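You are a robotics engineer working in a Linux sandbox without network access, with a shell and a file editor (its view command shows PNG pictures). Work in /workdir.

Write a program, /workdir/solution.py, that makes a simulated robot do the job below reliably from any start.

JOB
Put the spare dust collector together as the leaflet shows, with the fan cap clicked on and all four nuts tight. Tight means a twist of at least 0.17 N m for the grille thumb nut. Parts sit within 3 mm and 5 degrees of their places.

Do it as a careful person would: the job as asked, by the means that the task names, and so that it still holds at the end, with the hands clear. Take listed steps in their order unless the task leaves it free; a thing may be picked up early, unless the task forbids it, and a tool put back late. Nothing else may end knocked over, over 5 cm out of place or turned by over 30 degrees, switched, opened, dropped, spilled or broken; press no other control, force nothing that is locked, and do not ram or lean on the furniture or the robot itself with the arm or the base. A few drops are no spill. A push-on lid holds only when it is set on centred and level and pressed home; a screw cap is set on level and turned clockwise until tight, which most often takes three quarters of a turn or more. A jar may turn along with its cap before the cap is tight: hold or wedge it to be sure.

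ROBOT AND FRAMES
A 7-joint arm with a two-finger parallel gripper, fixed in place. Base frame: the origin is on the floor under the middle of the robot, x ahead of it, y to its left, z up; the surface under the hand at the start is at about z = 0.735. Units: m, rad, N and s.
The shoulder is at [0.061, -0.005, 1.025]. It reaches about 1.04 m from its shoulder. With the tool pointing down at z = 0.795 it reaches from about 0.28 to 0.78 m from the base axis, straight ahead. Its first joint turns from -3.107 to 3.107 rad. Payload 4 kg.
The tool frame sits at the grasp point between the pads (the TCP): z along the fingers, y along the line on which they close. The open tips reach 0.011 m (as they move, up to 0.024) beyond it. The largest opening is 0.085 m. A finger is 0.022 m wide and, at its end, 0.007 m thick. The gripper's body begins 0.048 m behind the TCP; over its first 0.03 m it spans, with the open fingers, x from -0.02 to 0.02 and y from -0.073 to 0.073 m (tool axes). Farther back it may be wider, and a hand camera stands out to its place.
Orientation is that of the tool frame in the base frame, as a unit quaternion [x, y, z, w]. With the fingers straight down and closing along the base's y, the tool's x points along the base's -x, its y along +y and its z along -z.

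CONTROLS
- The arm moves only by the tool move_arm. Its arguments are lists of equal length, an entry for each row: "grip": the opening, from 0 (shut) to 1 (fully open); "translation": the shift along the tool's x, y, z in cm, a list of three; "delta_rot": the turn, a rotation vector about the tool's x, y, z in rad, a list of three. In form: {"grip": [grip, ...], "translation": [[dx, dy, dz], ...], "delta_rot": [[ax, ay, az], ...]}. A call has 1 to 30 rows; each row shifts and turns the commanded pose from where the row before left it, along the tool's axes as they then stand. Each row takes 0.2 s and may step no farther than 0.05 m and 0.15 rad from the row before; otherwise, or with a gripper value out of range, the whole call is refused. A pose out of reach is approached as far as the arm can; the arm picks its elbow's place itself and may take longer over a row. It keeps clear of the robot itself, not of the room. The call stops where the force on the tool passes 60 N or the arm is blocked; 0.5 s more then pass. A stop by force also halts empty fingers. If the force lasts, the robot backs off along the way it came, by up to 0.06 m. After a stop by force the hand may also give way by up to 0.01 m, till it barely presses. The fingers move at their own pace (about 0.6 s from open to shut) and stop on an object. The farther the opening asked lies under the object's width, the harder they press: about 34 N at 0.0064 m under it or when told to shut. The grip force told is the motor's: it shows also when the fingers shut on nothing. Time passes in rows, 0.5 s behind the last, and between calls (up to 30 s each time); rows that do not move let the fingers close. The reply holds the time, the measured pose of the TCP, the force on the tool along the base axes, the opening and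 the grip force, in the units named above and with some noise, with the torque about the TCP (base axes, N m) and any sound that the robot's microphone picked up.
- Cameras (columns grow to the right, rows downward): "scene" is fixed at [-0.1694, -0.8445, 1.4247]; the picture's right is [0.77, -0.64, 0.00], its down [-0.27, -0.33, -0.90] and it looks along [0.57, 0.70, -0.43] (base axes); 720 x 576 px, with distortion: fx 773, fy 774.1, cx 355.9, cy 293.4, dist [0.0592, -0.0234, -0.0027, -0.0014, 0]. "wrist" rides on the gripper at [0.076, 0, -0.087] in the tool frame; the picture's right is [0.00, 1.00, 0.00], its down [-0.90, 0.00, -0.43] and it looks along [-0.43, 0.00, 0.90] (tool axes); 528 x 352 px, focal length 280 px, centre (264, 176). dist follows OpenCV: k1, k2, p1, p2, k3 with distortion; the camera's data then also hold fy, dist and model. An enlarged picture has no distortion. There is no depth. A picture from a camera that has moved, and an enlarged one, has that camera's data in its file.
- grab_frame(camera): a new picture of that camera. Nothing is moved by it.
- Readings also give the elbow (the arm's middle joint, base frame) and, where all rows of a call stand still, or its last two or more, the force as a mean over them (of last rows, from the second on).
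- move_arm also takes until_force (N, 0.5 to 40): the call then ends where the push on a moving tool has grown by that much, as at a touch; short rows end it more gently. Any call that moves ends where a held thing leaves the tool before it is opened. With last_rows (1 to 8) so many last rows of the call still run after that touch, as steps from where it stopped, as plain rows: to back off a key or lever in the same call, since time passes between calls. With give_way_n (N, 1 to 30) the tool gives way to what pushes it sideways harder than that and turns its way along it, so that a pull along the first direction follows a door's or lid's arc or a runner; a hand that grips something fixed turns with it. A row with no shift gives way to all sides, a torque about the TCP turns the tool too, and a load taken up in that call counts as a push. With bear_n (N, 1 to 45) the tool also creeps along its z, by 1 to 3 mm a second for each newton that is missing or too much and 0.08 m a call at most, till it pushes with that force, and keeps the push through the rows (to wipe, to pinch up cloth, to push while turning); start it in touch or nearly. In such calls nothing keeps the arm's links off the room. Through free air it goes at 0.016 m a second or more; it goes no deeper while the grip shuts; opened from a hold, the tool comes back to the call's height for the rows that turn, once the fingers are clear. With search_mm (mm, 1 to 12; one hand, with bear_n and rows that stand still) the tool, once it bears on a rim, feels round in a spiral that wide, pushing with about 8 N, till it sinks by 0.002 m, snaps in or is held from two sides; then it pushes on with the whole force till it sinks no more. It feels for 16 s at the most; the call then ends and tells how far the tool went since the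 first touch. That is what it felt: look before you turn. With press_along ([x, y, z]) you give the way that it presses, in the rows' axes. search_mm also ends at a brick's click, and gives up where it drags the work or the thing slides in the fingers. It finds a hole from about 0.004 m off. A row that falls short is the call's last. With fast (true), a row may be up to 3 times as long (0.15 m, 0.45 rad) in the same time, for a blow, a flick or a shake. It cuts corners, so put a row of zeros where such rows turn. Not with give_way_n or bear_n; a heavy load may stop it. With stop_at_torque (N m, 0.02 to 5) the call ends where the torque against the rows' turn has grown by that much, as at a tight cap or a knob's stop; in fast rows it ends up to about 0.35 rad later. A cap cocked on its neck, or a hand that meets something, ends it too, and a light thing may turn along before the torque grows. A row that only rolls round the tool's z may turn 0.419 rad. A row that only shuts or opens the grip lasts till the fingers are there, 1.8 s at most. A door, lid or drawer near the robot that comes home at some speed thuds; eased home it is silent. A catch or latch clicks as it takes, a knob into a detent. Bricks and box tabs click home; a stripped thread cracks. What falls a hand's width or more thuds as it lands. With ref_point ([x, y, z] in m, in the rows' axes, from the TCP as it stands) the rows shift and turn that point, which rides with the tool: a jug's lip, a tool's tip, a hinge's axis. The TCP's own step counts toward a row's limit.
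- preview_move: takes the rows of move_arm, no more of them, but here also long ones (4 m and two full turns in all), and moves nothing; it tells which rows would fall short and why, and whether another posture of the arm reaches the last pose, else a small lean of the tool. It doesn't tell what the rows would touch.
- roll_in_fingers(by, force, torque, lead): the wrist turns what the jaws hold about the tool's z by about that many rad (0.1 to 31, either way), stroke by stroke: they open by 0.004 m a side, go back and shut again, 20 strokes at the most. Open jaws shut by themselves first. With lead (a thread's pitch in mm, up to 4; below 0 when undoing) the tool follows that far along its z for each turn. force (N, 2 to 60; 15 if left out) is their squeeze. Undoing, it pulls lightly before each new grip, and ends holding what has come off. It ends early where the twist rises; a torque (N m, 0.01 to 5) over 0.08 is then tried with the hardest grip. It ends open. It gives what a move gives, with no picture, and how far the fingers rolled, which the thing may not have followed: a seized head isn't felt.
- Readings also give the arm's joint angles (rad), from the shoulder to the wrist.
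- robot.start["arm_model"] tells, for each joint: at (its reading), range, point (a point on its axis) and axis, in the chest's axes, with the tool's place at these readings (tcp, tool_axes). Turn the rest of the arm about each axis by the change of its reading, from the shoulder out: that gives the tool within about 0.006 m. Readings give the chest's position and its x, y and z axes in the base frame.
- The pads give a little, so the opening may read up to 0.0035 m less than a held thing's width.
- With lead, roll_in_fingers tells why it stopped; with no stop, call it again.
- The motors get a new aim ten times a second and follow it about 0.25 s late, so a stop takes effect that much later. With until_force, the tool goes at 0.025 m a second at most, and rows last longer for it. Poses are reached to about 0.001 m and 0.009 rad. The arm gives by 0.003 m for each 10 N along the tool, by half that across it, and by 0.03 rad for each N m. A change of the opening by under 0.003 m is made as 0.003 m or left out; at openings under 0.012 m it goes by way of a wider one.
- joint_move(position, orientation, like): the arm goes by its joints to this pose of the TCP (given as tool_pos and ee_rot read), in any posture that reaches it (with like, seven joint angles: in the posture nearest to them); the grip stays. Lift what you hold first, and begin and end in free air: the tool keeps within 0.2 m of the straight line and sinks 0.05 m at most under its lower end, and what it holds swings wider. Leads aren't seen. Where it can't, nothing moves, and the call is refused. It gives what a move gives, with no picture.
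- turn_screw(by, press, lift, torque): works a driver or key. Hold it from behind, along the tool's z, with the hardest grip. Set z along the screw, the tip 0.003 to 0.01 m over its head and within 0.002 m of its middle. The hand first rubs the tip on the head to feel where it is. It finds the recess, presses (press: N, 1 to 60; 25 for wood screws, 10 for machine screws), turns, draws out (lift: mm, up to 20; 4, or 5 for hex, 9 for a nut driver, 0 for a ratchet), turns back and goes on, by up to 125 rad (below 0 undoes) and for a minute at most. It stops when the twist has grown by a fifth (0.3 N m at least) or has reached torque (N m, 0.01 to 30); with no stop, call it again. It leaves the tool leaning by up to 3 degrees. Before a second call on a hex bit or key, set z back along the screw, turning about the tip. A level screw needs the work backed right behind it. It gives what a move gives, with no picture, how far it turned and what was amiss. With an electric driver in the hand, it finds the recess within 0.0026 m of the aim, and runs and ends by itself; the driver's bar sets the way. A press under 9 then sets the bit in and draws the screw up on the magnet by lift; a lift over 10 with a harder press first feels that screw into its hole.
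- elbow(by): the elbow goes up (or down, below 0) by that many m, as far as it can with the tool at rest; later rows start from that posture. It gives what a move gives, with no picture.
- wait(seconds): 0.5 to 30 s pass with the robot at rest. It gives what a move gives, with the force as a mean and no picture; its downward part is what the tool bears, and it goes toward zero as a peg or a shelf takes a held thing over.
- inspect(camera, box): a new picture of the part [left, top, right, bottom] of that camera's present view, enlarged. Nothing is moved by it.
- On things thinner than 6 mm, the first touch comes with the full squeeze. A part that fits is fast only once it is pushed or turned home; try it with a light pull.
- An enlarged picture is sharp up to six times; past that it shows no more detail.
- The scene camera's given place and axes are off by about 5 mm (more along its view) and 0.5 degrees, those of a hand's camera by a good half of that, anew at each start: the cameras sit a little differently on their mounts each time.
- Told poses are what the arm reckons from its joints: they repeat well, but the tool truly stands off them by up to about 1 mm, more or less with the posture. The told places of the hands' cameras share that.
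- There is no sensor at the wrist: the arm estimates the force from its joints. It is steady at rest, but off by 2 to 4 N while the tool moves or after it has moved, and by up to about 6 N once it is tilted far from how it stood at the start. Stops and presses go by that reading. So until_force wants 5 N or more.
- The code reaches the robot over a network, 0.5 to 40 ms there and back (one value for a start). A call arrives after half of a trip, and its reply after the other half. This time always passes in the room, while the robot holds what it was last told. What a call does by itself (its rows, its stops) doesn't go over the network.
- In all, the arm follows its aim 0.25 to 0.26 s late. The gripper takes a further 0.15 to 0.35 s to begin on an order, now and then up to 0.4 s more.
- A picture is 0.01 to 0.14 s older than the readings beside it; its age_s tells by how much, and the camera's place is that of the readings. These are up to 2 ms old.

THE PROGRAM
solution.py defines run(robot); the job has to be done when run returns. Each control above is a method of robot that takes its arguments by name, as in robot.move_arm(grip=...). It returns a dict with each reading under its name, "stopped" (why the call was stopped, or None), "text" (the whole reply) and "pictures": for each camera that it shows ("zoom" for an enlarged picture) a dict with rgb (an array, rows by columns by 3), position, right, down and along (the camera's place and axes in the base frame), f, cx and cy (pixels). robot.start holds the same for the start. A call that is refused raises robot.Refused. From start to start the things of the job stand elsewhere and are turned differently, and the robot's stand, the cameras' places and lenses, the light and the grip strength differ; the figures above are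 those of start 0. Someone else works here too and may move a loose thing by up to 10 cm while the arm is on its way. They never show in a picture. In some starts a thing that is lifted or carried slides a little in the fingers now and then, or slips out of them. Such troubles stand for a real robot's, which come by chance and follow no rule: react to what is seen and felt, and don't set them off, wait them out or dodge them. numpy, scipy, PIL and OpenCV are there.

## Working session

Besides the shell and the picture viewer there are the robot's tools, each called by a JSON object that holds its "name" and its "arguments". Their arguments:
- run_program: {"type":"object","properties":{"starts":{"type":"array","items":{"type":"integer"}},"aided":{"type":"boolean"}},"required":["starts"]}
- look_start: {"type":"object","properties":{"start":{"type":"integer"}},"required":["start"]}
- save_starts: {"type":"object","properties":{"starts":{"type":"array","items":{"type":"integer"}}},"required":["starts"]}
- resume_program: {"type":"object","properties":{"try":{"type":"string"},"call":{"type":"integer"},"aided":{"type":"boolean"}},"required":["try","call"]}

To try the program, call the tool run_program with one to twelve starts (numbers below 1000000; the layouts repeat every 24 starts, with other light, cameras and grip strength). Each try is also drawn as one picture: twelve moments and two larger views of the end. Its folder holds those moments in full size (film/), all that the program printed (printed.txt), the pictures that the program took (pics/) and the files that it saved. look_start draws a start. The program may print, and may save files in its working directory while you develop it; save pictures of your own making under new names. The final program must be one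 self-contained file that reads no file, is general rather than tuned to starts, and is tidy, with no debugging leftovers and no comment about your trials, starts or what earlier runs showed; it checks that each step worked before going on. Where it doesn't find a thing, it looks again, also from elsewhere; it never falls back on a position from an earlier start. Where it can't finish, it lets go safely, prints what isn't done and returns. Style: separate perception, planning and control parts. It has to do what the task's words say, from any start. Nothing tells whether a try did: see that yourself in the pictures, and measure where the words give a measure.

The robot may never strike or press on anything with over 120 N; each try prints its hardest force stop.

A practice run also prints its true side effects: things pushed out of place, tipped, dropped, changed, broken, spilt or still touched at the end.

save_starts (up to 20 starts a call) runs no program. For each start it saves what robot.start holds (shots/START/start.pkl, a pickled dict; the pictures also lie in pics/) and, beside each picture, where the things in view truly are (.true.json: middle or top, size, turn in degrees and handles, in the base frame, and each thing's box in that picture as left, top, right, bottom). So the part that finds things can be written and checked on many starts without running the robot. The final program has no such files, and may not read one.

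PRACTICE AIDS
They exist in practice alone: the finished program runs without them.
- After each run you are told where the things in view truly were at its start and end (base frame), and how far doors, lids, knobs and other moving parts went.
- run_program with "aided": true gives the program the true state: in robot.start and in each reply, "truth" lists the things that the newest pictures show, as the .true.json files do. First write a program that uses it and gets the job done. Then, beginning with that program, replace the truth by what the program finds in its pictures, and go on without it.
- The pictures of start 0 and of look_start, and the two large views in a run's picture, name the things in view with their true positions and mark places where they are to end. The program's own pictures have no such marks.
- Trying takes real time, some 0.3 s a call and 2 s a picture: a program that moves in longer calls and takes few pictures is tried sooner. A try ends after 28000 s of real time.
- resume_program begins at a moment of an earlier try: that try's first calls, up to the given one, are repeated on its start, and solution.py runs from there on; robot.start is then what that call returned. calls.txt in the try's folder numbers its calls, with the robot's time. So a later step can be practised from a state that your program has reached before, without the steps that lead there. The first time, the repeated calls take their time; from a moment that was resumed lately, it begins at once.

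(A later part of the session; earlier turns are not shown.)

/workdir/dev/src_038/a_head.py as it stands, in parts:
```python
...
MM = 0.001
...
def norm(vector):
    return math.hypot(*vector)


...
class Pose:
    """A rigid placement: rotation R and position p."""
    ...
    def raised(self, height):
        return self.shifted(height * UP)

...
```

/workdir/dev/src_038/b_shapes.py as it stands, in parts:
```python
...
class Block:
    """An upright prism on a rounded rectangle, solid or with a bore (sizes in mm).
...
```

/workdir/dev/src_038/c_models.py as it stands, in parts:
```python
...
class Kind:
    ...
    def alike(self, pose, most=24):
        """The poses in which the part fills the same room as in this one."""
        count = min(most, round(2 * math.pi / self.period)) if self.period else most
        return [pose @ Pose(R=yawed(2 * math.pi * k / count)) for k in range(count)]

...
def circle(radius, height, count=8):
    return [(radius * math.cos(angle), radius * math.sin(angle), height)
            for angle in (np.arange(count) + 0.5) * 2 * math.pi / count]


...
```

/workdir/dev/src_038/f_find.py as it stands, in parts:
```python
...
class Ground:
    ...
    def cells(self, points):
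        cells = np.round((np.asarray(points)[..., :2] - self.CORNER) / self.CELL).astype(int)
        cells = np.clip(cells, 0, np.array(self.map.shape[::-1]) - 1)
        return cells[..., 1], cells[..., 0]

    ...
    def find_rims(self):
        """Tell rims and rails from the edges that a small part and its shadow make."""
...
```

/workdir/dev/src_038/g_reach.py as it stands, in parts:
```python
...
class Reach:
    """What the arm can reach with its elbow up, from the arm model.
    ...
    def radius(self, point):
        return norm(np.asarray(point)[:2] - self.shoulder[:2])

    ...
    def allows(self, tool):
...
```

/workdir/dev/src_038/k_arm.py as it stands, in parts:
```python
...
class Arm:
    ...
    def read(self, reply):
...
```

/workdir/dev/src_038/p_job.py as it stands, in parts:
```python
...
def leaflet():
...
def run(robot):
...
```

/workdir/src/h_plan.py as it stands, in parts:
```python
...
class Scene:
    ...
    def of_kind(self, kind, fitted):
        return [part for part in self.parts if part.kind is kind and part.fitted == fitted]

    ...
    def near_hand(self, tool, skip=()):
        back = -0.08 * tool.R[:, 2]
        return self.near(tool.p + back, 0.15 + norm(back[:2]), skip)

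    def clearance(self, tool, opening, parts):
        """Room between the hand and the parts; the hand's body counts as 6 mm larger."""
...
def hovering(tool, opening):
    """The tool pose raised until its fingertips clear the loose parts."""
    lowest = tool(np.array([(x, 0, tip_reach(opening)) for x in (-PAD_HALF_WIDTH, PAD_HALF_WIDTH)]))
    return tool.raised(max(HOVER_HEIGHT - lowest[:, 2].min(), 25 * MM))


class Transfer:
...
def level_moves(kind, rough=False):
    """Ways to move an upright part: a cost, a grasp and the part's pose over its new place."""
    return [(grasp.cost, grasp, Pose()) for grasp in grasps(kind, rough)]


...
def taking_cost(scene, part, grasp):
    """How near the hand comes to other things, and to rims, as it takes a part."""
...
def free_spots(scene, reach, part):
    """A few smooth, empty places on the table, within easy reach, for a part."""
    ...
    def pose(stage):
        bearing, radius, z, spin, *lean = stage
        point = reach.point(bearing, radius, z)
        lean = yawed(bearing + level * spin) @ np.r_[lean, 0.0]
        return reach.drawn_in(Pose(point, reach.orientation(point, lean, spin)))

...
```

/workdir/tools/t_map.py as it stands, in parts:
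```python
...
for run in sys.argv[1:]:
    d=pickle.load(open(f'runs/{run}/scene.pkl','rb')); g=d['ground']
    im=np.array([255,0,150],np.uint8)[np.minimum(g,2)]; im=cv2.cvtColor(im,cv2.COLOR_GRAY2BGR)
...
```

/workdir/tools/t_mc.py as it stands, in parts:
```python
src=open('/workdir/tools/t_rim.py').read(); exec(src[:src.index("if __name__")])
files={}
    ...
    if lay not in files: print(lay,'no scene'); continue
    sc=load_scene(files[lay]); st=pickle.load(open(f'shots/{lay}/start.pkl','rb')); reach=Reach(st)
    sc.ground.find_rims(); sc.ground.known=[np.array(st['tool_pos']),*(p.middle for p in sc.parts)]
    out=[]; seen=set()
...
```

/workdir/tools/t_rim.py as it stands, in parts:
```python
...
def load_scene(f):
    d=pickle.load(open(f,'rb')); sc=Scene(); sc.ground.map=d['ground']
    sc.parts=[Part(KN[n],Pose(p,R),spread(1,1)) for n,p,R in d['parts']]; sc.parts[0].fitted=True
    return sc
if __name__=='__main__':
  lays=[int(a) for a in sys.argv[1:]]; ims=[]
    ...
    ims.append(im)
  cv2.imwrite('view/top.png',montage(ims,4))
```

{"name": "run_program", "arguments": {"starts": [396,397,398,399,400,401,402,403,404,405,406,407]}}

```text
start 396: the program ran to its end; ended at 1321 s after 718 calls; force stops 0; side effects: none; picture: runs/042_start396/film.png
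truly, at the start (base frame, m): dust collector housing middle [0.62, 0.219, 0.784], turned 20.0 degrees; fan motor middle [0.382, 0.565, 0.757], turned 15.0 degrees; fan wheel middle [0.634, 0.426, 0.747], turned 83.0 degrees; spacer sleeve middle [0.778, 0.065, 0.76], turned 123.0 degrees; spacer sleeve middle [0.586, 0.012, 0.764], turned -60.0 degrees; spacer sleeve middle [0.757, -0.059, 0.764], turned -139.0 degrees; filter frame middle [0.695, 0.598, 0.75], turned -90.0 degrees; pleated filter middle [0.567, 0.644, 0.747], turned 9.0 degrees; pleated filter middle [0.551, -0.25, 0.747], turned -11.0 degrees; slotted grille middle [0.781, -0.228, 0.754], turned 67.0 degrees; wrist rest middle [0.763, 0.432, 0.751], turned -90.0 degrees; fan cap middle [0.362, 0.366, 0.74], turned -163.0 degrees; grille thumb nut middle [0.533, 0.063, 0.742], turned 94.0 degrees; grille thumb nut middle [0.578, -0.037, 0.746], turned -155.0 degrees; grille thumb nut middle [0.416, -0.201, 0.742], turned 123.0 degrees; grille thumb nut middle [0.542, -0.129, 0.746], turned -170.0 degrees
truly, at the end (base frame, m): dust collector housing middle [0.62, 0.218, 0.784], turned 19.0 degrees; filter frame middle [0.619, 0.218, 0.807], turned 19.0 degrees; pleated filter middle [0.653, 0.23, 0.809], turned 19.0 degrees; pleated filter middle [0.585, 0.206, 0.809], turned -161.0 degrees; slotted grille middle [0.619, 0.218, 0.828], turned 19.0 degrees; wrist rest middle [0.599, 0.276, 0.834], turned -161.0 degrees; grille thumb nut middle [0.697, 0.181, 0.829], turned -166.0 degrees; grille thumb nut middle [0.542, 0.256, 0.829], turned -135.0 degrees; grille thumb nut middle [0.582, 0.14, 0.829], turned 139.0 degrees; grille thumb nut middle [0.657, 0.296, 0.829], turned -163.0 degrees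; fan parts tray middle [0.645, 0.53, 0.739], turned -90.0 degrees
The dust collector is assembled.

start 397: the program ran to its end; ended at 1149 s after 623 calls; force stops 0; side effects: none; picture: runs/042_start397/film.png
truly, at the start (base frame, m): dust collector housing middle [0.646, 0.129, 0.784], turned -1.0 degrees; fan motor middle [0.55, 0.358, 0.76], turned -90.0 degrees; fan wheel middle [0.679, 0.379, 0.747], turned -90.0 degrees; spacer sleeve middle [0.638, -0.028, 0.764], turned 68.0 degrees; spacer sleeve middle [0.633, -0.09, 0.764], turned -180.0 degrees; spacer sleeve middle [0.705, 0.251, 0.76], turned -25.0 degrees; spacer sleeve middle [0.628, -0.128, 0.764], turned -68.0 degrees; filter frame middle [0.695, 0.548, 0.75], turned -90.0 degrees; pleated filter middle [0.553, 0.55, 0.747], turned 0.0 degrees; pleated filter middle [0.567, -0.232, 0.747], turned -17.0 degrees; slotted grille middle [0.695, -0.248, 0.756], turned -90.0 degrees; wrist rest middle [0.763, 0.382, 0.751], turned -90.0 degrees; fan cap middle [0.444, 0.521, 0.74], turned -169.0 degrees; grille thumb nut middle [0.589, 0.012, 0.742], turned 12.0 degrees; grille thumb nut middle [0.676, -0.138, 0.746], turned -38.0 degrees; grille thumb nut middle [0.426, -0.025, 0.742], turned -128.0 degrees
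truly, at the end (base frame, m): dust collector housing middle [0.646, 0.129, 0.784], turned -1.0 degrees; filter frame middle [0.646, 0.129, 0.807], turned -1.0 degrees; pleated filter middle [0.682, 0.128, 0.809], turned -2.0 degrees; pleated filter middle [0.61, 0.129, 0.809], turned 179.0 degrees; slotted grille middle [0.646, 0.129, 0.828], turned -1.0 degrees; wrist rest middle [0.648, 0.191, 0.834], turned 179.0 degrees; grille thumb nut middle [0.706, 0.066, 0.829], turned -70.0 degrees; grille thumb nut middle [0.709, 0.188, 0.829], turned -103.0 degrees; grille thumb nut middle [0.587, 0.191, 0.829], turned -106.0 degrees; grille thumb nut middle [0.584, 0.069, 0.829], turned 17.0 degrees; grille parts tray middle [0.645, -0.18, 0.741], turned -90.0 degrees; dust collector leaflet middle [0.909, 0.124, 0.868], turned -88.0 degrees
The dust collector is assembled.

start 398: the program ran to its end; ended at 1138 s after 625 calls; force stops 0; side effects: none; picture: runs/042_start398/film.png
truly, at the start (base frame, m): dust collector housing middle [0.596, 0.112, 0.784], turned -174.0 degrees; fan motor middle [0.556, 0.378, 0.76], turned 156.0 degrees; fan wheel middle [0.679, 0.329, 0.747], turned -90.0 degrees; spacer sleeve middle [0.73, 0.112, 0.76], turned 142.0 degrees; spacer sleeve middle [0.768, -0.15, 0.764], turned -176.0 degrees; spacer sleeve middle [0.757, -0.012, 0.76], turned -162.0 degrees; spacer sleeve middle [0.662, -0.189, 0.764], turned -118.0 degrees; filter frame middle [0.695, 0.498, 0.75], turned -90.0 degrees; pleated filter middle [0.553, 0.5, 0.747], turned 0.0 degrees; pleated filter middle [0.56, -0.239, 0.747], turned 8.0 degrees; slotted grille middle [0.725, -0.316, 0.756], turned -7.0 degrees; wrist rest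 middle [0.763, 0.332, 0.751], turned -90.0 degrees; fan cap middle [0.397, 0.381, 0.74], turned 131.0 degrees; grille thumb nut middle [0.626, -0.159, 0.746], turned -95.0 degrees; grille thumb nut middle [0.705, -0.132, 0.746], turned -105.0 degrees; grille thumb nut middle [0.498, -0.323, 0.746], turned -133.0 degrees
truly, at the end (base frame, m): dust collector housing middle [0.594, 0.111, 0.784], turned -173.0 degrees; filter frame middle [0.594, 0.112, 0.807], turned 7.0 degrees; pleated filter middle [0.631, 0.116, 0.809], turned 7.0 degrees; pleated filter middle [0.559, 0.108, 0.809], turned -173.0 degrees; slotted grille middle [0.594, 0.112, 0.828], turned -173.0 degrees; wrist rest middle [0.601, 0.051, 0.834], turned -173.0 degrees; grille thumb nut middle [0.661, 0.058, 0.829], turned -123.0 degrees; grille thumb nut middle [0.54, 0.044, 0.829], turned -121.0 degrees; grille thumb nut middle [0.526, 0.165, 0.829], turned -123.0 degrees; grille thumb nut middle [0.647, 0.179, 0.829], turned 121.0 degrees; grille parts tray middle [0.635, -0.229, 0.741], turned -91.0 degrees; dust collector leaflet middle [0.909, 0.108, 0.868], turned -88.0 degrees
The dust collector is assembled.

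start 399: the program ran to its end; ended at 1100 s after 624 calls; force stops 0; side effects: none; picture: runs/042_start399/film.png
truly, at the start (base frame, m): dust collector housing middle [0.538, 0.157, 0.784], turned 132.0 degrees; fan motor middle [0.55, 0.526, 0.76], turned -94.0 degrees; fan wheel middle [0.655, 0.396, 0.748], turned -172.0 degrees; spacer sleeve middle [0.734, 0.178, 0.76], turned 70.0 degrees; spacer sleeve middle [0.631, -0.142, 0.764], turned -99.0 degrees; spacer sleeve middle [0.681, 0.262, 0.76], turned 88.0 degrees; spacer sleeve middle [0.694, -0.088, 0.764], turned -153.0 degrees; filter frame middle [0.695, 0.548, 0.75], turned -90.0 degrees; pleated filter middle [0.386, 0.335, 0.743], turned 140.0 degrees; pleated filter middle [0.545, -0.307, 0.747], turned 125.0 degrees; slotted grille middle [0.695, -0.248, 0.756], turned -90.0 degrees; wrist rest middle [0.763, 0.382, 0.751], turned -90.0 degrees; fan cap middle [0.543, 0.45, 0.744], turned 70.0 degrees; grille thumb nut middle [0.576, -0.127, 0.746], turned -95.0 degrees; grille thumb nut middle [0.766, -0.124, 0.746], turned -30.0 degrees; grille thumb nut middle [0.421, -0.014, 0.742], turned 45.0 degrees
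truly, at the end (base frame, m): dust collector housing middle [0.536, 0.159, 0.784], turned 132.0 degrees; filter frame middle [0.536, 0.158, 0.807], turned -48.0 degrees; pleated filter middle [0.512, 0.185, 0.809], turned 133.0 degrees; pleated filter middle [0.561, 0.132, 0.809], turned 132.0 degrees; slotted grille middle [0.536, 0.159, 0.828], turned 133.0 degrees; wrist rest middle [0.49, 0.118, 0.834], turned 133.0 degrees; grille thumb nut middle [0.54, 0.245, 0.829], turned -50.0 degrees; grille thumb nut middle [0.622, 0.155, 0.829], turned 13.0 degrees; grille thumb nut middle [0.532, 0.072, 0.829], turned 68.0 degrees; grille thumb nut middle [0.45, 0.162, 0.829], turned 101.0 degrees; grille parts tray middle [0.645, -0.18, 0.741], turned -90.0 degrees; dust collector leaflet middle [0.9, 0.15, 0.868], turned -90.0 degrees
The dust collector is assembled.

start 400: the program ran to its end; ended at 1252 s after 695 calls; force stops 0; side effects: none; picture: runs/042_start400/film.png
truly, at the start (base frame, m): dust collector housing middle [0.551, 0.261, 0.784], turned -38.0 degrees; fan motor middle [0.361, 0.442, 0.757], turned 112.0 degrees; fan wheel middle [0.679, 0.479, 0.747], turned -90.0 degrees; spacer sleeve middle [0.749, 0.219, 0.76], turned 6.0 degrees; spacer sleeve middle [0.586, 0.055, 0.764], turned -13.0 degrees; spacer sleeve middle [0.663, 0.036, 0.764], turned 39.0 degrees; spacer sleeve middle [0.691, -0.024, 0.764], turned -12.0 degrees; filter frame middle [0.626, 0.636, 0.75], turned 0.0 degrees; pleated filter middle [0.354, 0.604, 0.743], turned -155.0 degrees; pleated filter middle [0.542, -0.103, 0.747], turned 1.0 degrees; slotted grille middle [0.695, -0.148, 0.756], turned -90.0 degrees; wrist rest middle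 [0.763, 0.482, 0.751], turned -90.0 degrees; fan cap middle [0.509, 0.438, 0.744], turned 100.0 degrees; grille thumb nut middle [0.764, 0.008, 0.746], turned 20.0 degrees; grille thumb nut middle [0.587, 0.01, 0.746], turned 61.0 degrees; grille thumb nut middle [0.46, 0.073, 0.742], turned -24.0 degrees
truly, at the end (base frame, m): dust collector housing middle [0.55, 0.262, 0.784], turned -38.0 degrees; filter frame middle [0.55, 0.263, 0.807], turned -38.0 degrees; pleated filter middle [0.578, 0.24, 0.809], turned 142.0 degrees; pleated filter middle [0.522, 0.285, 0.809], turned 142.0 degrees; slotted grille middle [0.55, 0.263, 0.828], turned -38.0 degrees; wrist rest middle [0.588, 0.311, 0.834], turned 142.0 degrees; grille thumb nut middle [0.636, 0.272, 0.829], turned 69.0 degrees; grille thumb nut middle [0.464, 0.252, 0.829], turned 108.0 degrees; grille thumb nut middle [0.56, 0.177, 0.829], turned -42.0 degrees; grille thumb nut middle [0.54, 0.348, 0.829], turned 37.0 degrees; grille parts tray middle [0.645, -0.08, 0.741], turned -90.0 degrees
The dust collector is assembled.

start 401: the program ran to its end; ended at 1162 s after 652 calls; force stops 0; side effects: none; picture: runs/042_start401/film.png
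truly, at the start (base frame, m): dust collector housing middle [0.524, 0.077, 0.784], turned 118.0 degrees; fan motor middle [0.37, 0.349, 0.757], turned 180.0 degrees; fan wheel middle [0.679, 0.329, 0.747], turned -90.0 degrees; spacer sleeve middle [0.678, -0.045, 0.76], turned 163.0 degrees; spacer sleeve middle [0.65, -0.133, 0.764], turned 115.0 degrees; spacer sleeve middle [0.755, -0.109, 0.764], turned 99.0 degrees; spacer sleeve middle [0.78, -0.16, 0.764], turned -37.0 degrees; filter frame middle [0.695, 0.498, 0.75], turned -90.0 degrees; pleated filter middle [0.531, 0.508, 0.747], turned 171.0 degrees; pleated filter middle [0.553, -0.315, 0.747], turned 0.0 degrees; slotted grille middle [0.732, -0.294, 0.756], turned -147.0 degrees; wrist rest middle [0.763, 0.332, 0.751], turned -90.0 degrees; fan cap middle [0.45, 0.459, 0.74], turned -13.0 degrees; grille thumb nut middle [0.584, -0.075, 0.746], turned -124.0 degrees; grille thumb nut middle [0.588, -0.184, 0.746], turned -147.0 degrees; grille thumb nut middle [0.536, -0.238, 0.746], turned -175.0 degrees
truly, at the end (base frame, m): dust collector housing middle [0.523, 0.074, 0.784], turned 117.0 degrees; filter frame middle [0.523, 0.074, 0.807], turned -63.0 degrees; pleated filter middle [0.54, 0.042, 0.809], turned 117.0 degrees; pleated filter middle [0.506, 0.106, 0.809], turned 117.0 degrees; slotted grille middle [0.523, 0.073, 0.828], turned 117.0 degrees; wrist rest middle [0.468, 0.045, 0.834], turned 117.0 degrees; grille thumb nut middle [0.549, 0.156, 0.829], turned -39.0 degrees; grille thumb nut middle [0.441, 0.1, 0.829], turned -69.0 degrees; grille thumb nut middle [0.605, 0.048, 0.829], turned -156.0 degrees; grille thumb nut middle [0.497, -0.008, 0.829], turned -12.0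 degrees; grille parts tray middle [0.645, -0.23, 0.741], turned -90.0 degrees; dust collector leaflet middle [0.914, 0.121, 0.868], turned -91.0 degrees
The dust collector is assembled.

start 402: the program ran to its end; ended at 1113 s after 677 calls; force stops 0; side effects: none; picture: runs/042_start402/film.png
truly, at the start (base frame, m): dust collector housing middle [0.709, 0.129, 0.784], turned 164.0 degrees; fan motor middle [0.562, 0.399, 0.76], turned 112.0 degrees; fan wheel middle [0.682, 0.373, 0.748], turned 104.0 degrees; spacer sleeve middle [0.705, -0.02, 0.764], turned -174.0 degrees; spacer sleeve middle [0.673, -0.258, 0.764], turned 68.0 degrees; spacer sleeve middle [0.806, -0.024, 0.764], turned -142.0 degrees; spacer sleeve middle [0.577, 0.015, 0.76], turned -177.0 degrees; filter frame middle [0.716, 0.535, 0.75], turned -86.0 degrees; pleated filter middle [0.574, 0.528, 0.747], turned 4.0 degrees; pleated filter middle [0.591, -0.226, 0.747], turned 154.0 degrees; slotted grille middle [0.788, -0.219, 0.756], turned 87.0 degrees; wrist rest middle [0.795, 0.374, 0.751], turned -86.0 degrees; fan cap middle [0.597, 0.45, 0.744], turned 97.0 degrees; grille thumb nut middle [0.643, -0.048, 0.746], turned -90.0 degrees; grille thumb nut middle [0.643, -0.106, 0.746], turned -90.0 degrees; grille thumb nut middle [0.57, -0.035, 0.746], turned -144.0 degrees
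truly, at the end (base frame, m): dust collector housing middle [0.674, 0.095, 0.784], turned 178.0 degrees; fan motor middle [0.674, 0.094, 0.768], turned 88.0 degrees; fan wheel middle [0.674, 0.096, 0.774], turned 127.0 degrees; spacer sleeve middle [0.736, 0.154, 0.771], turned -83.0 degrees; spacer sleeve middle [0.611, 0.036, 0.771], turned 154.0 degrees; spacer sleeve middle [0.614, 0.157, 0.771], turned -114.0 degrees; spacer sleeve middle [0.732, 0.032, 0.771], turned 152.0 degrees; filter frame middle [0.716, 0.535, 0.75], turned -86.0 degrees; pleated filter middle [0.574, 0.528, 0.747], turned 4.0 degrees; pleated filter middle [0.591, -0.226, 0.747], turned 154.0 degrees; slotted grille middle [0.788, -0.219, 0.756], turned 87.0 degrees; wrist rest middle [0.795, 0.374, 0.751], turned -86.0 degrees; fan cap middle [0.674, 0.094, 0.789], turned 6.0 degrees; grille thumb nut middle [0.643, -0.048, 0.746], turned -90.0 degrees; grille thumb nut middle [0.643, -0.106, 0.746], turned -90.0 degrees; grille thumb nut middle [0.57, -0.035, 0.746], turned -144.0 degrees
Stopped: the filter frame cannot be taken.
Not done: filter frame, filter, filter, grille, thumb nut, thumb nut, thumb nut, thumb nut, wrist rest.

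start 403: the program ran to its end; ended at 1209 s after 653 calls; force stops 0; side effects: none; picture: runs/042_start403/film.png
truly, at the start (base frame, m): dust collector housing middle [0.623, 0.065, 0.784], turned 2.0 degrees; fan motor middle [0.383, 0.267, 0.757], turned -81.0 degrees; fan wheel middle [0.639, 0.284, 0.747], turned -56.0 degrees; spacer sleeve middle [0.709, -0.134, 0.764], turned 167.0 degrees; spacer sleeve middle [0.769, -0.237, 0.764], turned 39.0 degrees; spacer sleeve middle [0.735, -0.052, 0.76], turned -99.0 degrees; spacer sleeve middle [0.636, -0.223, 0.764], turned 59.0 degrees; filter frame middle [0.695, 0.448, 0.75], turned -90.0 degrees; pleated filter middle [0.419, 0.374, 0.743], turned 4.0 degrees; pleated filter middle [0.553, -0.365, 0.747], turned 0.0 degrees; slotted grille middle [0.695, -0.348, 0.756], turned -90.0 degrees; wrist rest middle [0.763, 0.282, 0.751], turned -90.0 degrees; fan cap middle [0.517, 0.23, 0.744], turned -50.0 degrees; grille thumb nut middle [0.576, -0.203, 0.746], turned -89.0 degrees; grille thumb nut middle [0.546, -0.086, 0.742], turned 57.0 degrees; grille thumb nut middle [0.44, -0.339, 0.742], turned -147.0 degrees
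truly, at the end (base frame, m): dust collector housing middle [0.623, 0.067, 0.784], turned 1.0 degrees; filter frame middle [0.622, 0.066, 0.807], turned 1.0 degrees; pleated filter middle [0.658, 0.068, 0.809], turned 2.0 degrees; pleated filter middle [0.586, 0.065, 0.809], turned -179.0 degrees; slotted grille middle [0.622, 0.067, 0.828], turned 1.0 degrees; wrist rest middle [0.621, 0.129, 0.834], turned -178.0 degrees; grille thumb nut middle [0.56, 0.126, 0.829], turned -95.0 degrees; grille thumb nut middle [0.685, 0.007, 0.829], turned 116.0 degrees; grille thumb nut middle [0.563, 0.004, 0.829], turned -147.0 degrees; grille thumb nut middle [0.682, 0.129, 0.829], turned -4.0 degrees; fan parts tray middle [0.649, 0.383, 0.739], turned -90.0 degrees; dust collector leaflet middle [0.918, 0.051, 0.868], turned -89.0 degrees
The dust collector is assembled.

start 404: the program ran to its end; ended at 1171 s after 644 calls; force stops 0; side effects: none; picture: runs/042_start404/film.png
truly, at the start (base frame, m): dust collector housing middle [0.621, 0.351, 0.784], turned -153.0 degrees; fan motor middle [0.542, 0.535, 0.76], turned -85.0 degrees; fan wheel middle [0.649, 0.581, 0.747], turned -49.0 degrees; spacer sleeve middle [0.766, 0.164, 0.764], turned -79.0 degrees; spacer sleeve middle [0.636, 0.129, 0.764], turned -1.0 degrees; spacer sleeve middle [0.671, 0.18, 0.764], turned -165.0 degrees; spacer sleeve middle [0.721, 0.061, 0.764], turned -41.0 degrees; filter frame middle [0.695, 0.748, 0.75], turned -90.0 degrees; pleated filter middle [0.425, 0.563, 0.743], turned 178.0 degrees; pleated filter middle [0.543, -0.085, 0.747], turned -162.0 degrees; slotted grille middle [0.741, -0.078, 0.756], turned 160.0 degrees; wrist rest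 middle [0.763, 0.582, 0.751], turned -90.0 degrees; fan cap middle [0.342, 0.531, 0.74], turned -94.0 degrees; grille thumb nut middle [0.605, 0.008, 0.746], turned -62.0 degrees; grille thumb nut middle [0.774, 0.118, 0.746], turned -80.0 degrees; grille thumb nut middle [0.537, 0.152, 0.746], turned -90.0 degrees
truly, at the end (base frame, m): dust collector housing middle [0.604, 0.312, 0.784], turned -152.0 degrees; filter frame middle [0.604, 0.313, 0.807], turned -152.0 degrees; pleated filter middle [0.572, 0.295, 0.809], turned -152.0 degrees; pleated filter middle [0.636, 0.33, 0.809], turned 28.0 degrees; slotted grille middle [0.604, 0.313, 0.828], turned -152.0 degrees; wrist rest middle [0.633, 0.258, 0.834], turned -152.0 degrees; grille thumb nut middle [0.687, 0.287, 0.829], turned -39.0 degrees; grille thumb nut middle [0.579, 0.23, 0.829], turned -68.0 degrees; grille thumb nut middle [0.63, 0.395, 0.829], turned -67.0 degrees; grille thumb nut middle [0.522, 0.338, 0.829], turned -10.0 degrees; grille parts tray middle [0.645, 0.02, 0.741], turned -90.0 degrees
The dust collector is assembled.

start 405: the program ran to its end; ended at 1080 s after 606 calls; force stops 0; side effects: none; picture: runs/042_start405/film.png
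truly, at the start (base frame, m): dust collector housing middle [0.616, 0.079, 0.784], turned -116.0 degrees; fan motor middle [0.463, 0.411, 0.757], turned -77.0 degrees; fan wheel middle [0.679, 0.329, 0.747], turned -90.0 degrees; spacer sleeve middle [0.707, -0.1, 0.764], turned 48.0 degrees; spacer sleeve middle [0.689, -0.139, 0.764], turned -38.0 degrees; spacer sleeve middle [0.775, 0.083, 0.76], turned 91.0 degrees; spacer sleeve middle [0.694, -0.176, 0.764], turned -120.0 degrees; filter frame middle [0.695, 0.498, 0.75], turned -90.0 degrees; pleated filter middle [0.552, 0.363, 0.747], turned 30.0 degrees; pleated filter middle [0.532, -0.172, 0.747], turned -1.0 degrees; slotted grille middle [0.695, -0.298, 0.756], turned -90.0 degrees; wrist rest middle [0.763, 0.332, 0.751], turned -90.0 degrees; fan cap middle [0.457, 0.509, 0.74], turned -36.0 degrees; grille thumb nut middle [0.593, -0.098, 0.746], turned -90.0 degrees; grille thumb nut middle [0.583, -0.19, 0.746], turned -122.0 degrees; grille thumb nut middle [0.53, -0.287, 0.746], turned 146.0 degrees
truly, at the end (base frame, m): dust collector housing middle [0.617, 0.079, 0.784], turned -116.0 degrees; filter frame middle [0.617, 0.079, 0.807], turned -116.0 degrees; pleated filter middle [0.633, 0.112, 0.809], turned -116.0 degrees; pleated filter middle [0.601, 0.047, 0.809], turned 63.0 degrees; slotted grille middle [0.618, 0.079, 0.828], turned -116.0 degrees; wrist rest middle [0.673, 0.052, 0.834], turned -116.0 degrees; grille thumb nut middle [0.698, 0.107, 0.829], turned -93.0 degrees; grille thumb nut middle [0.589, 0.161, 0.829], turned -126.0 degrees; grille thumb nut middle [0.644, -0.003, 0.829], turned 121.0 degrees; grille thumb nut middle [0.535, 0.051, 0.829], turned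 51.0 degrees; grille parts tray middle [0.645, -0.23, 0.741], turned -90.0 degrees; dust collector leaflet middle [0.91, 0.114, 0.868], turned -93.0 degrees
The dust collector is assembled.

start 406: the program ran to its end; ended at 1352 s after 753 calls; force stops 0; side effects: none; picture: runs/042_start406/film.png
truly, at the start (base frame, m): dust collector housing middle [0.543, 0.247, 0.784], turned 2.0 degrees; fan motor middle [0.362, 0.445, 0.757], turned -21.0 degrees; fan wheel middle [0.679, 0.479, 0.747], turned -90.0 degrees; spacer sleeve middle [0.695, 0.03, 0.764], turned -59.0 degrees; spacer sleeve middle [0.646, -0.058, 0.764], turned -1.0 degrees; spacer sleeve middle [0.637, 0.119, 0.76], turned -1.0 degrees; spacer sleeve middle [0.716, -0.052, 0.764], turned -119.0 degrees; filter frame middle [0.695, 0.648, 0.75], turned -90.0 degrees; pleated filter middle [0.574, 0.684, 0.747], turned 6.0 degrees; pleated filter middle [0.537, -0.129, 0.747], turned -44.0 degrees; slotted grille middle [0.689, -0.166, 0.756], turned -90.0 degrees; wrist rest middle [0.763, 0.482, 0.751], turned -90.0 degrees; fan cap middle [0.407, 0.52, 0.74], turned -61.0 degrees; grille thumb nut middle [0.589, 0.035, 0.746], turned -90.0 degrees; grille thumb nut middle [0.589, -0.023, 0.746], turned -90.0 degrees; grille thumb nut middle [0.547, 0.049, 0.746], turned -58.0 degrees
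truly, at the end (base frame, m): dust collector housing middle [0.542, 0.245, 0.784], turned 3.0 degrees; filter frame middle [0.541, 0.245, 0.807], turned -177.0 degrees; pleated filter middle [0.577, 0.247, 0.809], turned 2.0 degrees; pleated filter middle [0.505, 0.243, 0.809], turned 3.0 degrees; slotted grille middle [0.542, 0.245, 0.828], turned 3.0 degrees; wrist rest middle [0.539, 0.306, 0.834], turned -177.0 degrees; grille thumb nut middle [0.6, 0.308, 0.829], turned -94.0 degrees; grille thumb nut middle [0.606, 0.187, 0.829], turned -92.0 degrees; grille thumb nut middle [0.484, 0.181, 0.829], turned -123.0 degrees; grille thumb nut middle [0.478, 0.303, 0.829], turned -65.0 degrees; grille parts tray middle [0.64, -0.097, 0.741], turned -90.0 degrees
The dust collector is assembled.

start 407: the program ran to its end; ended at 1156 s after 648 calls; force stops 0; side effects: none; picture: runs/042_start407/film.png
truly, at the start (base frame, m): dust collector housing middle [0.595, 0.108, 0.784], turned -22.0 degrees; fan motor middle [0.424, 0.401, 0.757], turned 17.0 degrees; fan wheel middle [0.679, 0.329, 0.748], turned -90.0 degrees; spacer sleeve middle [0.739, 0.0, 0.76], turned -53.0 degrees; spacer sleeve middle [0.673, -0.175, 0.764], turned 145.0 degrees; spacer sleeve middle [0.629, -0.036, 0.76], turned -116.0 degrees; spacer sleeve middle [0.586, -0.036, 0.76], turned 145.0 degrees; filter frame middle [0.615, 0.495, 0.75], turned -4.0 degrees; pleated filter middle [0.405, 0.269, 0.743], turned 83.0 degrees; pleated filter middle [0.573, -0.243, 0.747], turned 2.0 degrees; slotted grille middle [0.786, -0.31, 0.754], turned 161.0 degrees; wrist rest middle [0.744, 0.436, 0.751], turned -90.0 degrees; fan cap middle [0.366, 0.341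, 0.74], turned 141.0 degrees; grille thumb nut middle [0.65, -0.288, 0.746], turned 153.0 degrees; grille thumb nut middle [0.592, -0.33, 0.746], turned 53.0 degrees; grille thumb nut middle [0.415, -0.066, 0.742], turned -11.0 degrees
truly, at the end (base frame, m): dust collector housing middle [0.592, 0.108, 0.784], turned -23.0 degrees; filter frame middle [0.591, 0.108, 0.807], turned -23.0 degrees; pleated filter middle [0.558, 0.122, 0.809], turned 157.0 degrees; pleated filter middle [0.624, 0.094, 0.809], turned 157.0 degrees; slotted grille middle [0.591, 0.108, 0.828], turned -23.0 degrees; wrist rest middle [0.615, 0.165, 0.834], turned 157.0 degrees; grille thumb nut middle [0.671, 0.141, 0.829], turned -145.0 degrees; grille thumb nut middle [0.624, 0.028, 0.829], turned 63.0 degrees; grille thumb nut middle [0.512, 0.075, 0.829], turned 35.0 degrees; grille thumb nut middle [0.559, 0.188, 0.829], turned 31.0 degrees; fan parts tray middle [0.645, 0.43, 0.739], turned -90.0 degrees; dust collector leaflet middle [0.911, 0.108, 0.868], turned -90.0 degrees
The dust collector is assembled.
```

```bash
cd /workdir; for d in runs/042_*; do echo $d; grep -hE "install SETBACK|fit SETBACK|CRASH|feel_for|tighten False|fetch " $d/log.txt | sed 's/ r[0-9]* / /; s/  */ /g; s/ t[0-9]* / /' | cut -c1-90 | tr '\n' ';'; echo; done; grep -h "find_housing" runs/*start{402,354,210,114,18,378,234,258}/log.txt 2>/dev/null | cut -c1-300;  grep -h "bring_housing" runs/*start{402,354,210}/log.txt 2>/dev/null | cut -c1-300; grep -h find_parts runs/042_start402/log.txt | grep -o "rame\[[^]]*\]"
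```

```text
runs/042_start396
#204 fetch True;#257 fetch True;#447 tighten False 0.24;#628 tighten False 0.24;#652 tighten False 0.22;#699 fetch True;
runs/042_start397
#201 fetch True;#601 fetch True;
runs/042_start398
#202 feel_for left 4.1;#268 feel_for left 2.7;#528 feel_for left -0.3;#606 fetch True;
runs/042_start399
#202 fetch True;#605 fetch True;
runs/042_start400
#219 fetch SETBACK the fingers met something beside the filter frame;#219 install SETBACK the fingers met something beside the filter frame;#276 fetch True;#676 fetch True;
runs/042_start401
#73 install SETBACK the fan wheel is not between the fingers;#633 fetch True;
runs/042_start402
#221 fetch False;#221 install SETBACK the filter frame cannot be taken;#286 fetch False;#286 install SETBACK the filter frame cannot be taken;#351 fetch False;#351 install SETBACK the filter frame cannot be taken;#416 fetch False;#416 install SETBACK the filter frame cannot be taken;#480 fetch False;#480 install SETBACK the filter frame cannot be taken;#545 fetch False;#545 install SETBACK the filter frame cannot be taken;#610 fetch False;#610 install SETBACK the filter frame cannot be taken;#675 fetch False;#675 install SETBACK the filter frame cannot be taken;
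runs/042_start403
#192 install SETBACK the fingers met something beside the filter frame;#253 feel_for left 1.4;#634 fetch True;
runs/042_start404
#218 fetch True;#256 feel_for left -0.9;#624 fetch True;
runs/042_start405
#277 feel_for left -0.8;#587 fetch True;
runs/042_start406
#73 feel_for left 1.6;#90 install SETBACK the fan wheel was stopped on its way;#116 fetch SETBACK the arm was stopped on its way;#116 install SETBACK the arm was stopped on its way;#156 fetch True;#311 fetch True;#363 fetch True;#381 feel_for left 3.5;#734 fetch True;
runs/042_start407
#495 install SETBACK the thumb nut is not between the fingers;#629 fetch True;
#18 t34 r38 find_housing [708.8 128.9 -0.0 y163.8 t0.1] mount [ 1.28  2.1  -4.26] stand (array([0.95, 0.17, 0.88]), array([0.23, 0.18]), np.float64(59.999116243217))
#21 t31 r27 find_housing [707.3 128.5 -0.0 y163.9 t0.1] mount [ 0.04  0.24 -1.51] stand (array([0.93, 0.16, 0.88]), array([0.22, 0.18]), np.float64(60.1943382187528))
#17 t28 r23 find_housing [707.4 128.6 -0.2 y163.8 t0.1] mount [ 0.12  0.42 -0.89] stand (array([0.94, 0.17, 0.88]), array([0.22, 0.18]), np.float64(59.744861037329734))
#21 t33 r30 find_housing [708.2 128.8 -0.1 y163.6 t0.1] mount [ 2.27  1.64 -5.12] stand (array([0.94, 0.17, 0.88]), array([0.23, 0.18]), np.float64(59.61428540789851))
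#60 t121 r263 bring_housing_near [674.0 94.7 0.0 y178.4 t0.0]
#62 t98 r151 bring_housing_near [663.8 100.2 0.0 y165.4 t0.0]
#62 t97 r149 bring_housing_near [664.4 100.4 0.0 y164.7 t0.0]
rame[715.9 535.7 4.3 y94.0 t0.3]
rame[716.6 535.1 4.5 y93.9 t0.1]
rame[716.4 535.4 4.5 y93.9 t0.1]
rame[716.5 535.1 4.5 y93.9 t0.1]
rame[716.5 535.3 4.6 y93.9 t0.1]
rame[716.5 535.5 4.3 y94.0 t0.1]
rame[716.3 535.6 4.5 y93.9 t0.1]
rame[716.6 535.2 4.7 y93.9 t0.1]
```

```bash
cd /workdir && sed -n '1,/^class Ground/p' src/f_find.py
```

```text
def ground_point(view, pixel, height):
    ray = view.rays(pixel)
    return view.camera.p + ray * (height - view.camera.p[2]) / min(ray[2], -0.5)


def proposals(kind, view, ground, limit, tilt=(0.0, 0.0)):
    """Scores and poses, best first, at which the upper edges of a kind, so tilted, fit the picture."""
    attitude = kind.lying(tilt)
    rows = kind.visible_edges(attitude.inverse()((0.0, 0.0, 0.4)))
    rows = np.c_[attitude(rows[:, :3]), rows[:, 3:6] @ attitude.R.T]
    face, span = (np.median(rows[:, 2]), 12 * MM) if any(tilt) else (kind.face, 6 * MM)
    rows = rows[np.abs(rows[:, 2] - face) < span]
    rows = rows[np.random.default_rng(0).permutation(len(rows))[:72]]
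    radius = np.hypot(rows[:, 0], rows[:, 1]).max() if any(tilt) else kind.radius

    height = ground + face
    centre = ground_point(view, view.size / 2, height)
    plane = Pose(centre, yawed(math.atan2(view.camera.R[1, 0], view.camera.R[0, 0])) @ np.diag([1, -1, -1]))
    pixel = norm(centre - view.camera.p) / view.f
    cell = max(pixel, min(radius / 20, 2.5 * MM))
    outline = plane.inverse()([ground_point(view, view.size * corner, height)
                               for corner in ((0, 0), (1, 0), (1, 1), (0, 1))])[:, :2]
    pad = math.ceil(radius / cell) + 1
    low = np.maximum(outline.min(0), -0.35) - pad * cell
    size = ((np.minimum(outline.max(0), 0.35) + pad * cell - low) / cell).astype(int)
    grid = np.stack([*np.meshgrid(*(low[k] + cell * np.arange(size[k]) for k in (0, 1))),
                     np.zeros(size[::-1])], -1)
    pixels = view.project(plane(grid)).astype(np.float32)
    nearness = []
    for distances in view.distances:
        near = np.exp(-(distances * pixel / (1.3 * cell)) ** 2).astype(np.float32)
        near -= 0.6 * cv2.blur(near, (int(12 * cell / pixel),) * 2)
        nearness.append(cv2.remap(near, pixels, None, cv2.INTER_LINEAR, borderValue=0.2))

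    yaws = np.arange(0, math.tau if any(tilt) else max(kind.period, 1e-3), 2 * cell / radius)
    best = np.full(size[::-1] - 2 * pad, -np.inf, np.float32)
    best_yaw = np.zeros_like(best)
    for yaw in yaws:
        rotation = (plane.R.T @ yawed(yaw))[:2]
        offsets = pad + np.round(rows[:, :3] @ rotation.T / cell).astype(int)
        score = np.zeros_like(best)
        for (x, y), k in zip(offsets, direction_bins((rows[:, 3:6] @ rotation.T)[:, ::-1] * (-1, 1))):
            score += nearness[k][y:y + best.shape[0], x:x + best.shape[1]]
        best_yaw[score > best] = yaw
        best = np.maximum(best, score)
    best /= len(rows)
    poses = []
    while len(poses) < limit and best.max() > 0.33:
        y, x = np.unravel_index(best.argmax(), best.shape)
        place = Pose.flat(*plane(grid[y + pad, x + pad])[:2], ground, best_yaw[y, x])
        poses.append((best[y, x], place @ attitude))
        cv2.circle(best, (int(x), int(y)), int(0.7 * kind.half.min() / cell), 0, -1)
    return poses


TONES = {"dark": lambda r, g, b: r + g + b < 2.0,
         "light": lambda r, g, b: r + g + b > 2.2,
         "red": lambda r, g, b: r > 1.15 * max(g, b) and r > 0.7,
         "teal": lambda r, g, b: g > 1.08 * r}


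def has_tones(kind, pose, view, others=()):
    """Whether a part is in view and has its tones wherever the others leave it free."""
    on_side = abs(pose.R[2, 2]) < 0.85
    for tone, points in ({kind.body: kind.core} if on_side else kind.tones).items():
        points = pose(points)
        free = points[view.shows(points, others)]
        if not view.shows(points).any():
            return False
        if tone and len(free) and not TONES[tone](*np.median(view.colours(free), axis=0) / view.white):
            return False
    return True


def way_up(kind, pose, view, others):
    """Over 0 if hollows, or the lack of them, show that the pose has the right side up; else under 0."""
    eye, votes = unit(pose.inverse()(view.camera.p)), []
    height, sign = (0.0, 1) if eye[2] < 0 else (kind.height, -1)
    for *hollow, limit in kind.hollows:
        inside, around = (pose(points * MM + height * UP) for points in hollow)
        if abs(eye[2]) > 0.25 and view.shows(np.vstack([inside, around]), others).all():
            shade = np.percentile(view.colours(inside)[:, 0], 30) / np.median(view.colours(around)[:, 0])
            votes.append(sign * np.clip((limit - shade) / 0.18, -1, 1) * abs(eye[2]))
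    return np.mean(votes) if votes else 0.0


class Sighting(Part):
    """Something in a picture that may be a part."""

    def __init__(self, kind, found, view):
        super().__init__(kind, found.pose, found.covariance + spread(1, 0.5))
        self.merit = found.support + 0.3 * found.share
        self.eye = view.camera.p

    def clashes(self, part):
        """Whether it lies in a part's place, or behind that part."""
        local = part.pose.inverse()
        points = local(self.pose(self.kind.skin * (0.8, 0.8, 1))) - part.kind.middle
        points = points[np.abs(points[:, 2]) < part.kind.height / 2 + 20 * MM, :2]
        corner = min(part.kind.half.min(), part.kind.blocks[0].radius)
        inside = ((Block.depth(points, part.kind.half, corner) < 0)
                  & (np.hypot(points[:, 0], points[:, 1]) < part.kind.radius))
        face = local(self.pose([(0, 0, self.kind.face)]))
        return inside.any() or part.kind.hides(face, local(self.eye), 0.0).any()


def resting(kind, shift, height=2.5):
    """Covariance of a part that lies on the table, a tray or, if it is wide, partly on a rim."""
    tilt = 2.0 if kind.radius > 40 * MM else 0.4
    return spread((shift, shift, height), (tilt, tilt, 4))


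def sightings(kind, view, tilt=UPRIGHT):
    """All in a picture that has the edges and the tones of a kind of part, so tilted."""
    ground, *doubts = {HOUSING: (0, 4, 8), GRILLE: (7, 2, 5)}.get(kind, (2, 2, 2.5))
    least = {CAP: 0.87, REST: 0.8, MOTOR: 0.65}.get(kind, 0.57) if tilt == UPRIGHT else 0.72
    limit = kind.count + (6 if kind.radius < 0.02 else 2)
    poses = [pose for _, pose in proposals(kind, view, TABLE + ground * MM, limit, tilt)]
    if kind is GRILLE:
        poses += [pose @ Pose(R=yawed(math.pi)) for pose in poses]
    matches = [match(kind, view, pose, resting(kind, *doubts)) for pose in poses]
    return [Sighting(kind, found, view) for found in matches
            if found.support > least and found.share > 0.4 and has_tones(kind, found.pose, view)]


def tilts_of(kind):
    """The tilts at which a part that has fallen is looked for: lying flat, or leaning on something."""
    steps = (0.16, 0.38, 0.62) if kind.wide else (0.3, 0.6) if kind.radius > 0.04 else (0.35, 0.75, 1.15)
    ways = 4 if kind is GRILLE else 2 if kind.period == math.pi else 1
    axes = ((1, 0), (0, 1), (-1, 0), (0, -1))[:ways]
    leaning = [(x * step, y * step) for x, y in axes for step in steps]
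    if kind is MOTOR:
        leaning += [tuple(step * yawed(roll)[:2, 0]) for roll in (-0.5, 0.5) for step in (0.6, 1.2, 1.8, 2.3)]
    elif kind is FAN:
        leaning += [(0.9, 0.0), (1.2, 0.0)]
    return [tilt for tilt in kind.tilts if tilt != FLIPPED] + leaning


def settled(part, others, gap=5 * MM):
    """Whether a part rests on the table, on a tray or on the others, without reaching into them."""
    skin, tray = part.pose(part.kind.skin), (12 if part.kind.radius > 30 * MM else 3) * MM
    gaps = np.min([skin[:, 2] - TABLE] + [kind.distance(pose.inverse()(skin)) for kind, pose in others], 0)
    touches = [part.kind.distance((part.pose.inverse() @ pose)(kind.skin)).min() for kind, pose in others]
    return min([gaps.min() - tray, *touches]) < gap and (gaps < -4 * MM).mean() < 0.05


def agreed(kind, pose, covariance, views, others):
    """A model laid on several views in turn: how well they show its edges (0 to 1), and the part."""
    part = Part(kind, pose, covariance)
    for view in views:
        found = match(kind, view, part.pose, part.covariance + spread(0.5, 0.5), others)
        if found.support > 0.35:
            part.fuse(found, view)
        elif view is views[0]:
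            return 0.0, part
    checks = [match(kind, view, part.pose, spread(0.4, 0.5), others) for view in views]
    return (sum(found.support * found.share for found in checks)
            / sum(0.3 + 0.7 * found.share for found in checks)), part


def suspects(kind, views, others):
    """Up to four places, best first, where the views show what may be a part, however it lies."""
    top = max([TABLE + 3 * MM] + [pose((0, 0, other.height))[2] for other, pose in others])
    guesses = [guess for ground in np.arange(TABLE + 2 * MM, top, 14 * MM) for tilt in tilts_of(kind)
               for guess in proposals(kind, views[0], ground, 3 + kind.count, tilt)]
    tried, fits, chosen = [], [], []
    for _, pose in sorted(guesses, key=lambda guess: -guess[0]):
        offsets = [pose.inverse() @ other for other in tried]
        if (len(tried) < 60 and not any(norm(off.p) < 5 * MM and off.tilt < 0.2 for off in offsets)
                and views[0].shows(pose(kind.skin), others).mean() > 0.3
                and has_tones(kind, pose, views[0], others)
                and settled(Part(kind, pose, None), others, 14 * MM)):
            tried.append(pose)
            fits.append(agreed(kind, pose, spread((2, 2, 7), (7, 7, 5)), views, others))
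    for merit, part in sorted(fits, key=lambda fit: -fit[0]):
        if (merit > 0.48 and settled(part, others, 12 * MM)
                and all(norm(part.middle - other.middle) > 12 * MM for other in chosen)):
            chosen.append(part)
    return chosen[:4]


def likeliest(kind, pose, views, others):
    """The merit and the part that views agree on near a pose: either way up, flat rather than leaning."""
    fits = []
    for guess in [pose, kind.upturned(pose)] if FLIPPED in kind.tilts else [pose]:
        merit, part = agreed(kind, guess, spread((3, 3, 4), (5, 5, 4)), views, others)
        fits.append((merit, part))
        like, lying = kind.steady(part.pose)
        off = like @ lying.inverse()
        if off.tilt < 0.45:
            level = Pose.flat(*part.middle[:2], TABLE + 2 * MM, off.yaw) @ lying
            merit, part = agreed(kind, level, spread((1.5, 1.5, 2.5), (0.4, 0.4, 4)), views, others)
            fits.append((merit + 0.04, part))

    def rank(fit):
        votes = sum(way_up(kind, fit[1].pose, view, others) for view in views)
        return fit[0] + 0.1 * votes - 0.004 * fit[1].pose.tilt

    merit, part = max(((merit - 0.25 * (not settled(part, others)), part) for merit, part in fits), key=rank)
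    part.pose = kind.steady(part.pose)[0]
    return merit, part


def wall_sign(wall, view):
    """+1 if the wall on a housing pose's -y side bears the switch, -1 if it has vents, else 0."""
    row = wall(np.array([(x, -80, 32) for x in np.arange(-50, 50, 0.5)]) * MM)
    switch = wall(np.array([(x, -80, z) for x in (54, 56, 58) for z in (30, 33, 36)]) * MM)
    facing = -unit(view.camera.p - switch[0]) @ wall.R[:, 1]
    if facing < 0.13 or not view.shows(np.vstack([row, switch])).all():
        return 0
    colours = view.colours(row)
    red, green, _ = np.median(view.colours(switch), axis=0) / colours.mean(0)
    grey = colours.mean(1)
    stripes = abs(np.exp(2j * math.pi * np.arange(len(grey)) / 15.5) @ (grey / grey.mean() - 1)) / len(grey)
    return int(red > 1.3 * green) - int(stripes > 0.025)


def stereo_points(left, right):
    """Points in space that two views both show."""
    features = [cv2.SIFT_create().detectAndCompute(view.image.mean(2).astype(np.uint8), None)
                for view in (left, right)]
    if min(len(keys) for keys, _ in features) < 10:
        return np.zeros((0, 3))
    pairs = cv2.BFMatcher().knnMatch(features[0][1], features[1][1], k=2)
    pixels = np.array([(features[0][0][best.queryIdx].pt, features[1][0][best.trainIdx].pt)
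                       for best, other in pairs if best.distance < 0.7 * other.distance]).reshape(-1, 2, 2)
    first, second = left.rays(pixels[:, 0]), right.rays(pixels[:, 1])
    base, normal = right.camera.p - left.camera.p, np.cross(first, second)
    depth = (np.cross(base, second) * normal).sum(1) / np.maximum((normal ** 2).sum(1), 1e-9)
    good = (np.abs(unit(normal) @ base) < 3 * MM) & (depth > 0.1) & (depth < 0.7)
    return (left.camera.p + first * depth[:, None])[good]


def leaflet_stand(points):
    """A block round the leaning board on which most of the points lie, or None."""
    points, board = points[points[:, 2] > TABLE + 15 * MM], []
    random = np.random.default_rng(0)
    for _ in range(400 if len(points) > 30 else 0):
        a, b, c = random.choice(points, 3, replace=False)
        normal = unit(np.cross(b - a, c - a))
        near = points[np.abs((points - a) @ normal) < 4 * MM]
        if 0.15 < abs(normal[2]) < 0.8 and len(near) > len(board):
            board = near
    if len(board) < 30:
        return None
    board = board[(np.linalg.norm(board[:, None] - board, axis=2) < 40 * MM).sum(1) > 3]
    middle = board.mean(0)
    normal = np.linalg.svd(board - middle)[2][2]
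    normal *= np.sign(normal[2])
    across = unit(np.cross(UP, normal))
    slope = np.cross(normal, across)
    foot = Pose(middle - slope * (middle[2] - TABLE) / slope[2], np.c_[across, slope, normal])
    span = foot.inverse()(board)[:, 0] / MM
    low, high = min(span.min() - 35, span.max() - 400), max(span.max() + 35, span.min() + 400)
    return Block(((high - low) / 2, 175), 0, (-60, 2), place=foot @ Pose(((low + high) / 2 * MM, 0.17, 0)))


class Ground:
```

```bash
cd /workdir && cat > tools/t_why.py <<'EOF'
src=open('/workdir/tools/t_rim.py').read(); exec(src[:src.index("if __name__")])
import collections
def load_full(run):
    f=f'runs/{run}/scene.pkl'; d=pickle.load(open(f,'rb')); sc=load_scene(f); lay=int(run.split('start')[1])%24
    st=pickle.load(open(f'shots/{lay}/start.pkl','rb')); reach=Reach(st)
    if d.get('stand'): sc.stand=Block(tuple(d['stand'][2]/MM),0,(-60,2),place=Pose(*d['stand'][:2]))
    sc.ground.find_rims(); sc.ground.known=[np.array(st['tool_pos']),*(p.middle for p in sc.parts)]
    for p in sc.parts:
        if norm((p.middle-sc.parts[0].middle)[:2])<0.09: p.fitted=True
    return sc,reach
if __name__=='__main__':
  sc,reach=load_full(sys.argv[1]); kind=globals()[sys.argv[2]]; part=sc.of_kind(kind,False)[0]
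  seat=[s for s in leaflet() if s.kind is kind][0]
  places=kind.alike((sc.of_kind(seat.base,True)[0].pose@seat.at).raised(seat.short),12)
  print('r',reach.radius(part.middle),'spots',free_spots(sc,reach,part))
  for c,g,a in sorted(level_moves(kind),key=lambda m:m[0]):
    t=part.pose@g.tool
    if reach.allows(t):
        print(round(math.degrees(g.pitch)),reach.allows(hovering(t,g.opening)),round(taking_cost(sc,part,g),2),[(reach.allows(p@g.square),reach.allows((p@g.square).raised(seat.rise)),round(sc.clearance(p@g.square,g.grip.width+6*MM,sc.near_hand(p@g.square,[part]))*1000,1)) for p in places])
  im=cv2.cvtColor((255-sc.ground.map*90).astype(np.uint8),cv2.COLOR_GRAY2BGR)
  for p in sc.parts:
    r,c=sc.ground.cells(p.middle); cv2.circle(im,(int(c),int(r)),int(p.kind.radius/0.002),(0,0,255),1)
  cv2.imwrite('view/top.png',cv2.rotate(im[200:900,100:500],cv2.ROTATE_90_COUNTERCLOCKWISE)[:,::-1])
EOF
export OMP_NUM_THREADS=1 OPENBLAS_NUM_THREADS=1; python3 tools/t_why.py 042_start402 FRAME; grep -h "take filter frame" runs/*start{354,210}/log.txt | cut -c1-150
```

```text
r 0.8471043237626145 spots [array([0.38, 0.36, 0.73]), array([0.4 , 0.31, 0.73]), array([0.39, 0.25, 0.73])]
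#232 t327 r396 take filter frame from tilt 1 pitch 33 skew 0 at [0. 0.] w 4.1 ff 28.4 in-hand offset [ 0.   -0.06  0.47] [-0.06  0.    0.  ] q [ 0.93 
#246 t348 r415 take filter frame from tilt 0 pitch 0 skew 0 at [0. 0.] w 4.1 ff 27.8 in-hand offset [ 0.   -0.17 -0.33] [-0.06 -0.   -0.  ] q [ 1.07  
#213 t303 r379 take filter frame from tilt 0 pitch 33 skew 0 at [0. 0.] w 4.1 ff 36.2 in-hand offset [-0.   -0.08 -0.6 ] [ 0.3 -0.  -0. ] q [ 0.91  1.
#227 t324 r398 take filter frame from tilt 0 pitch 0 skew 0 at [0. 0.] w 4.1 ff 37.1 in-hand offset [-0.    0.13 -0.05] [ 0.1 -0.  -0. ] q [ 1.01  0.7
```

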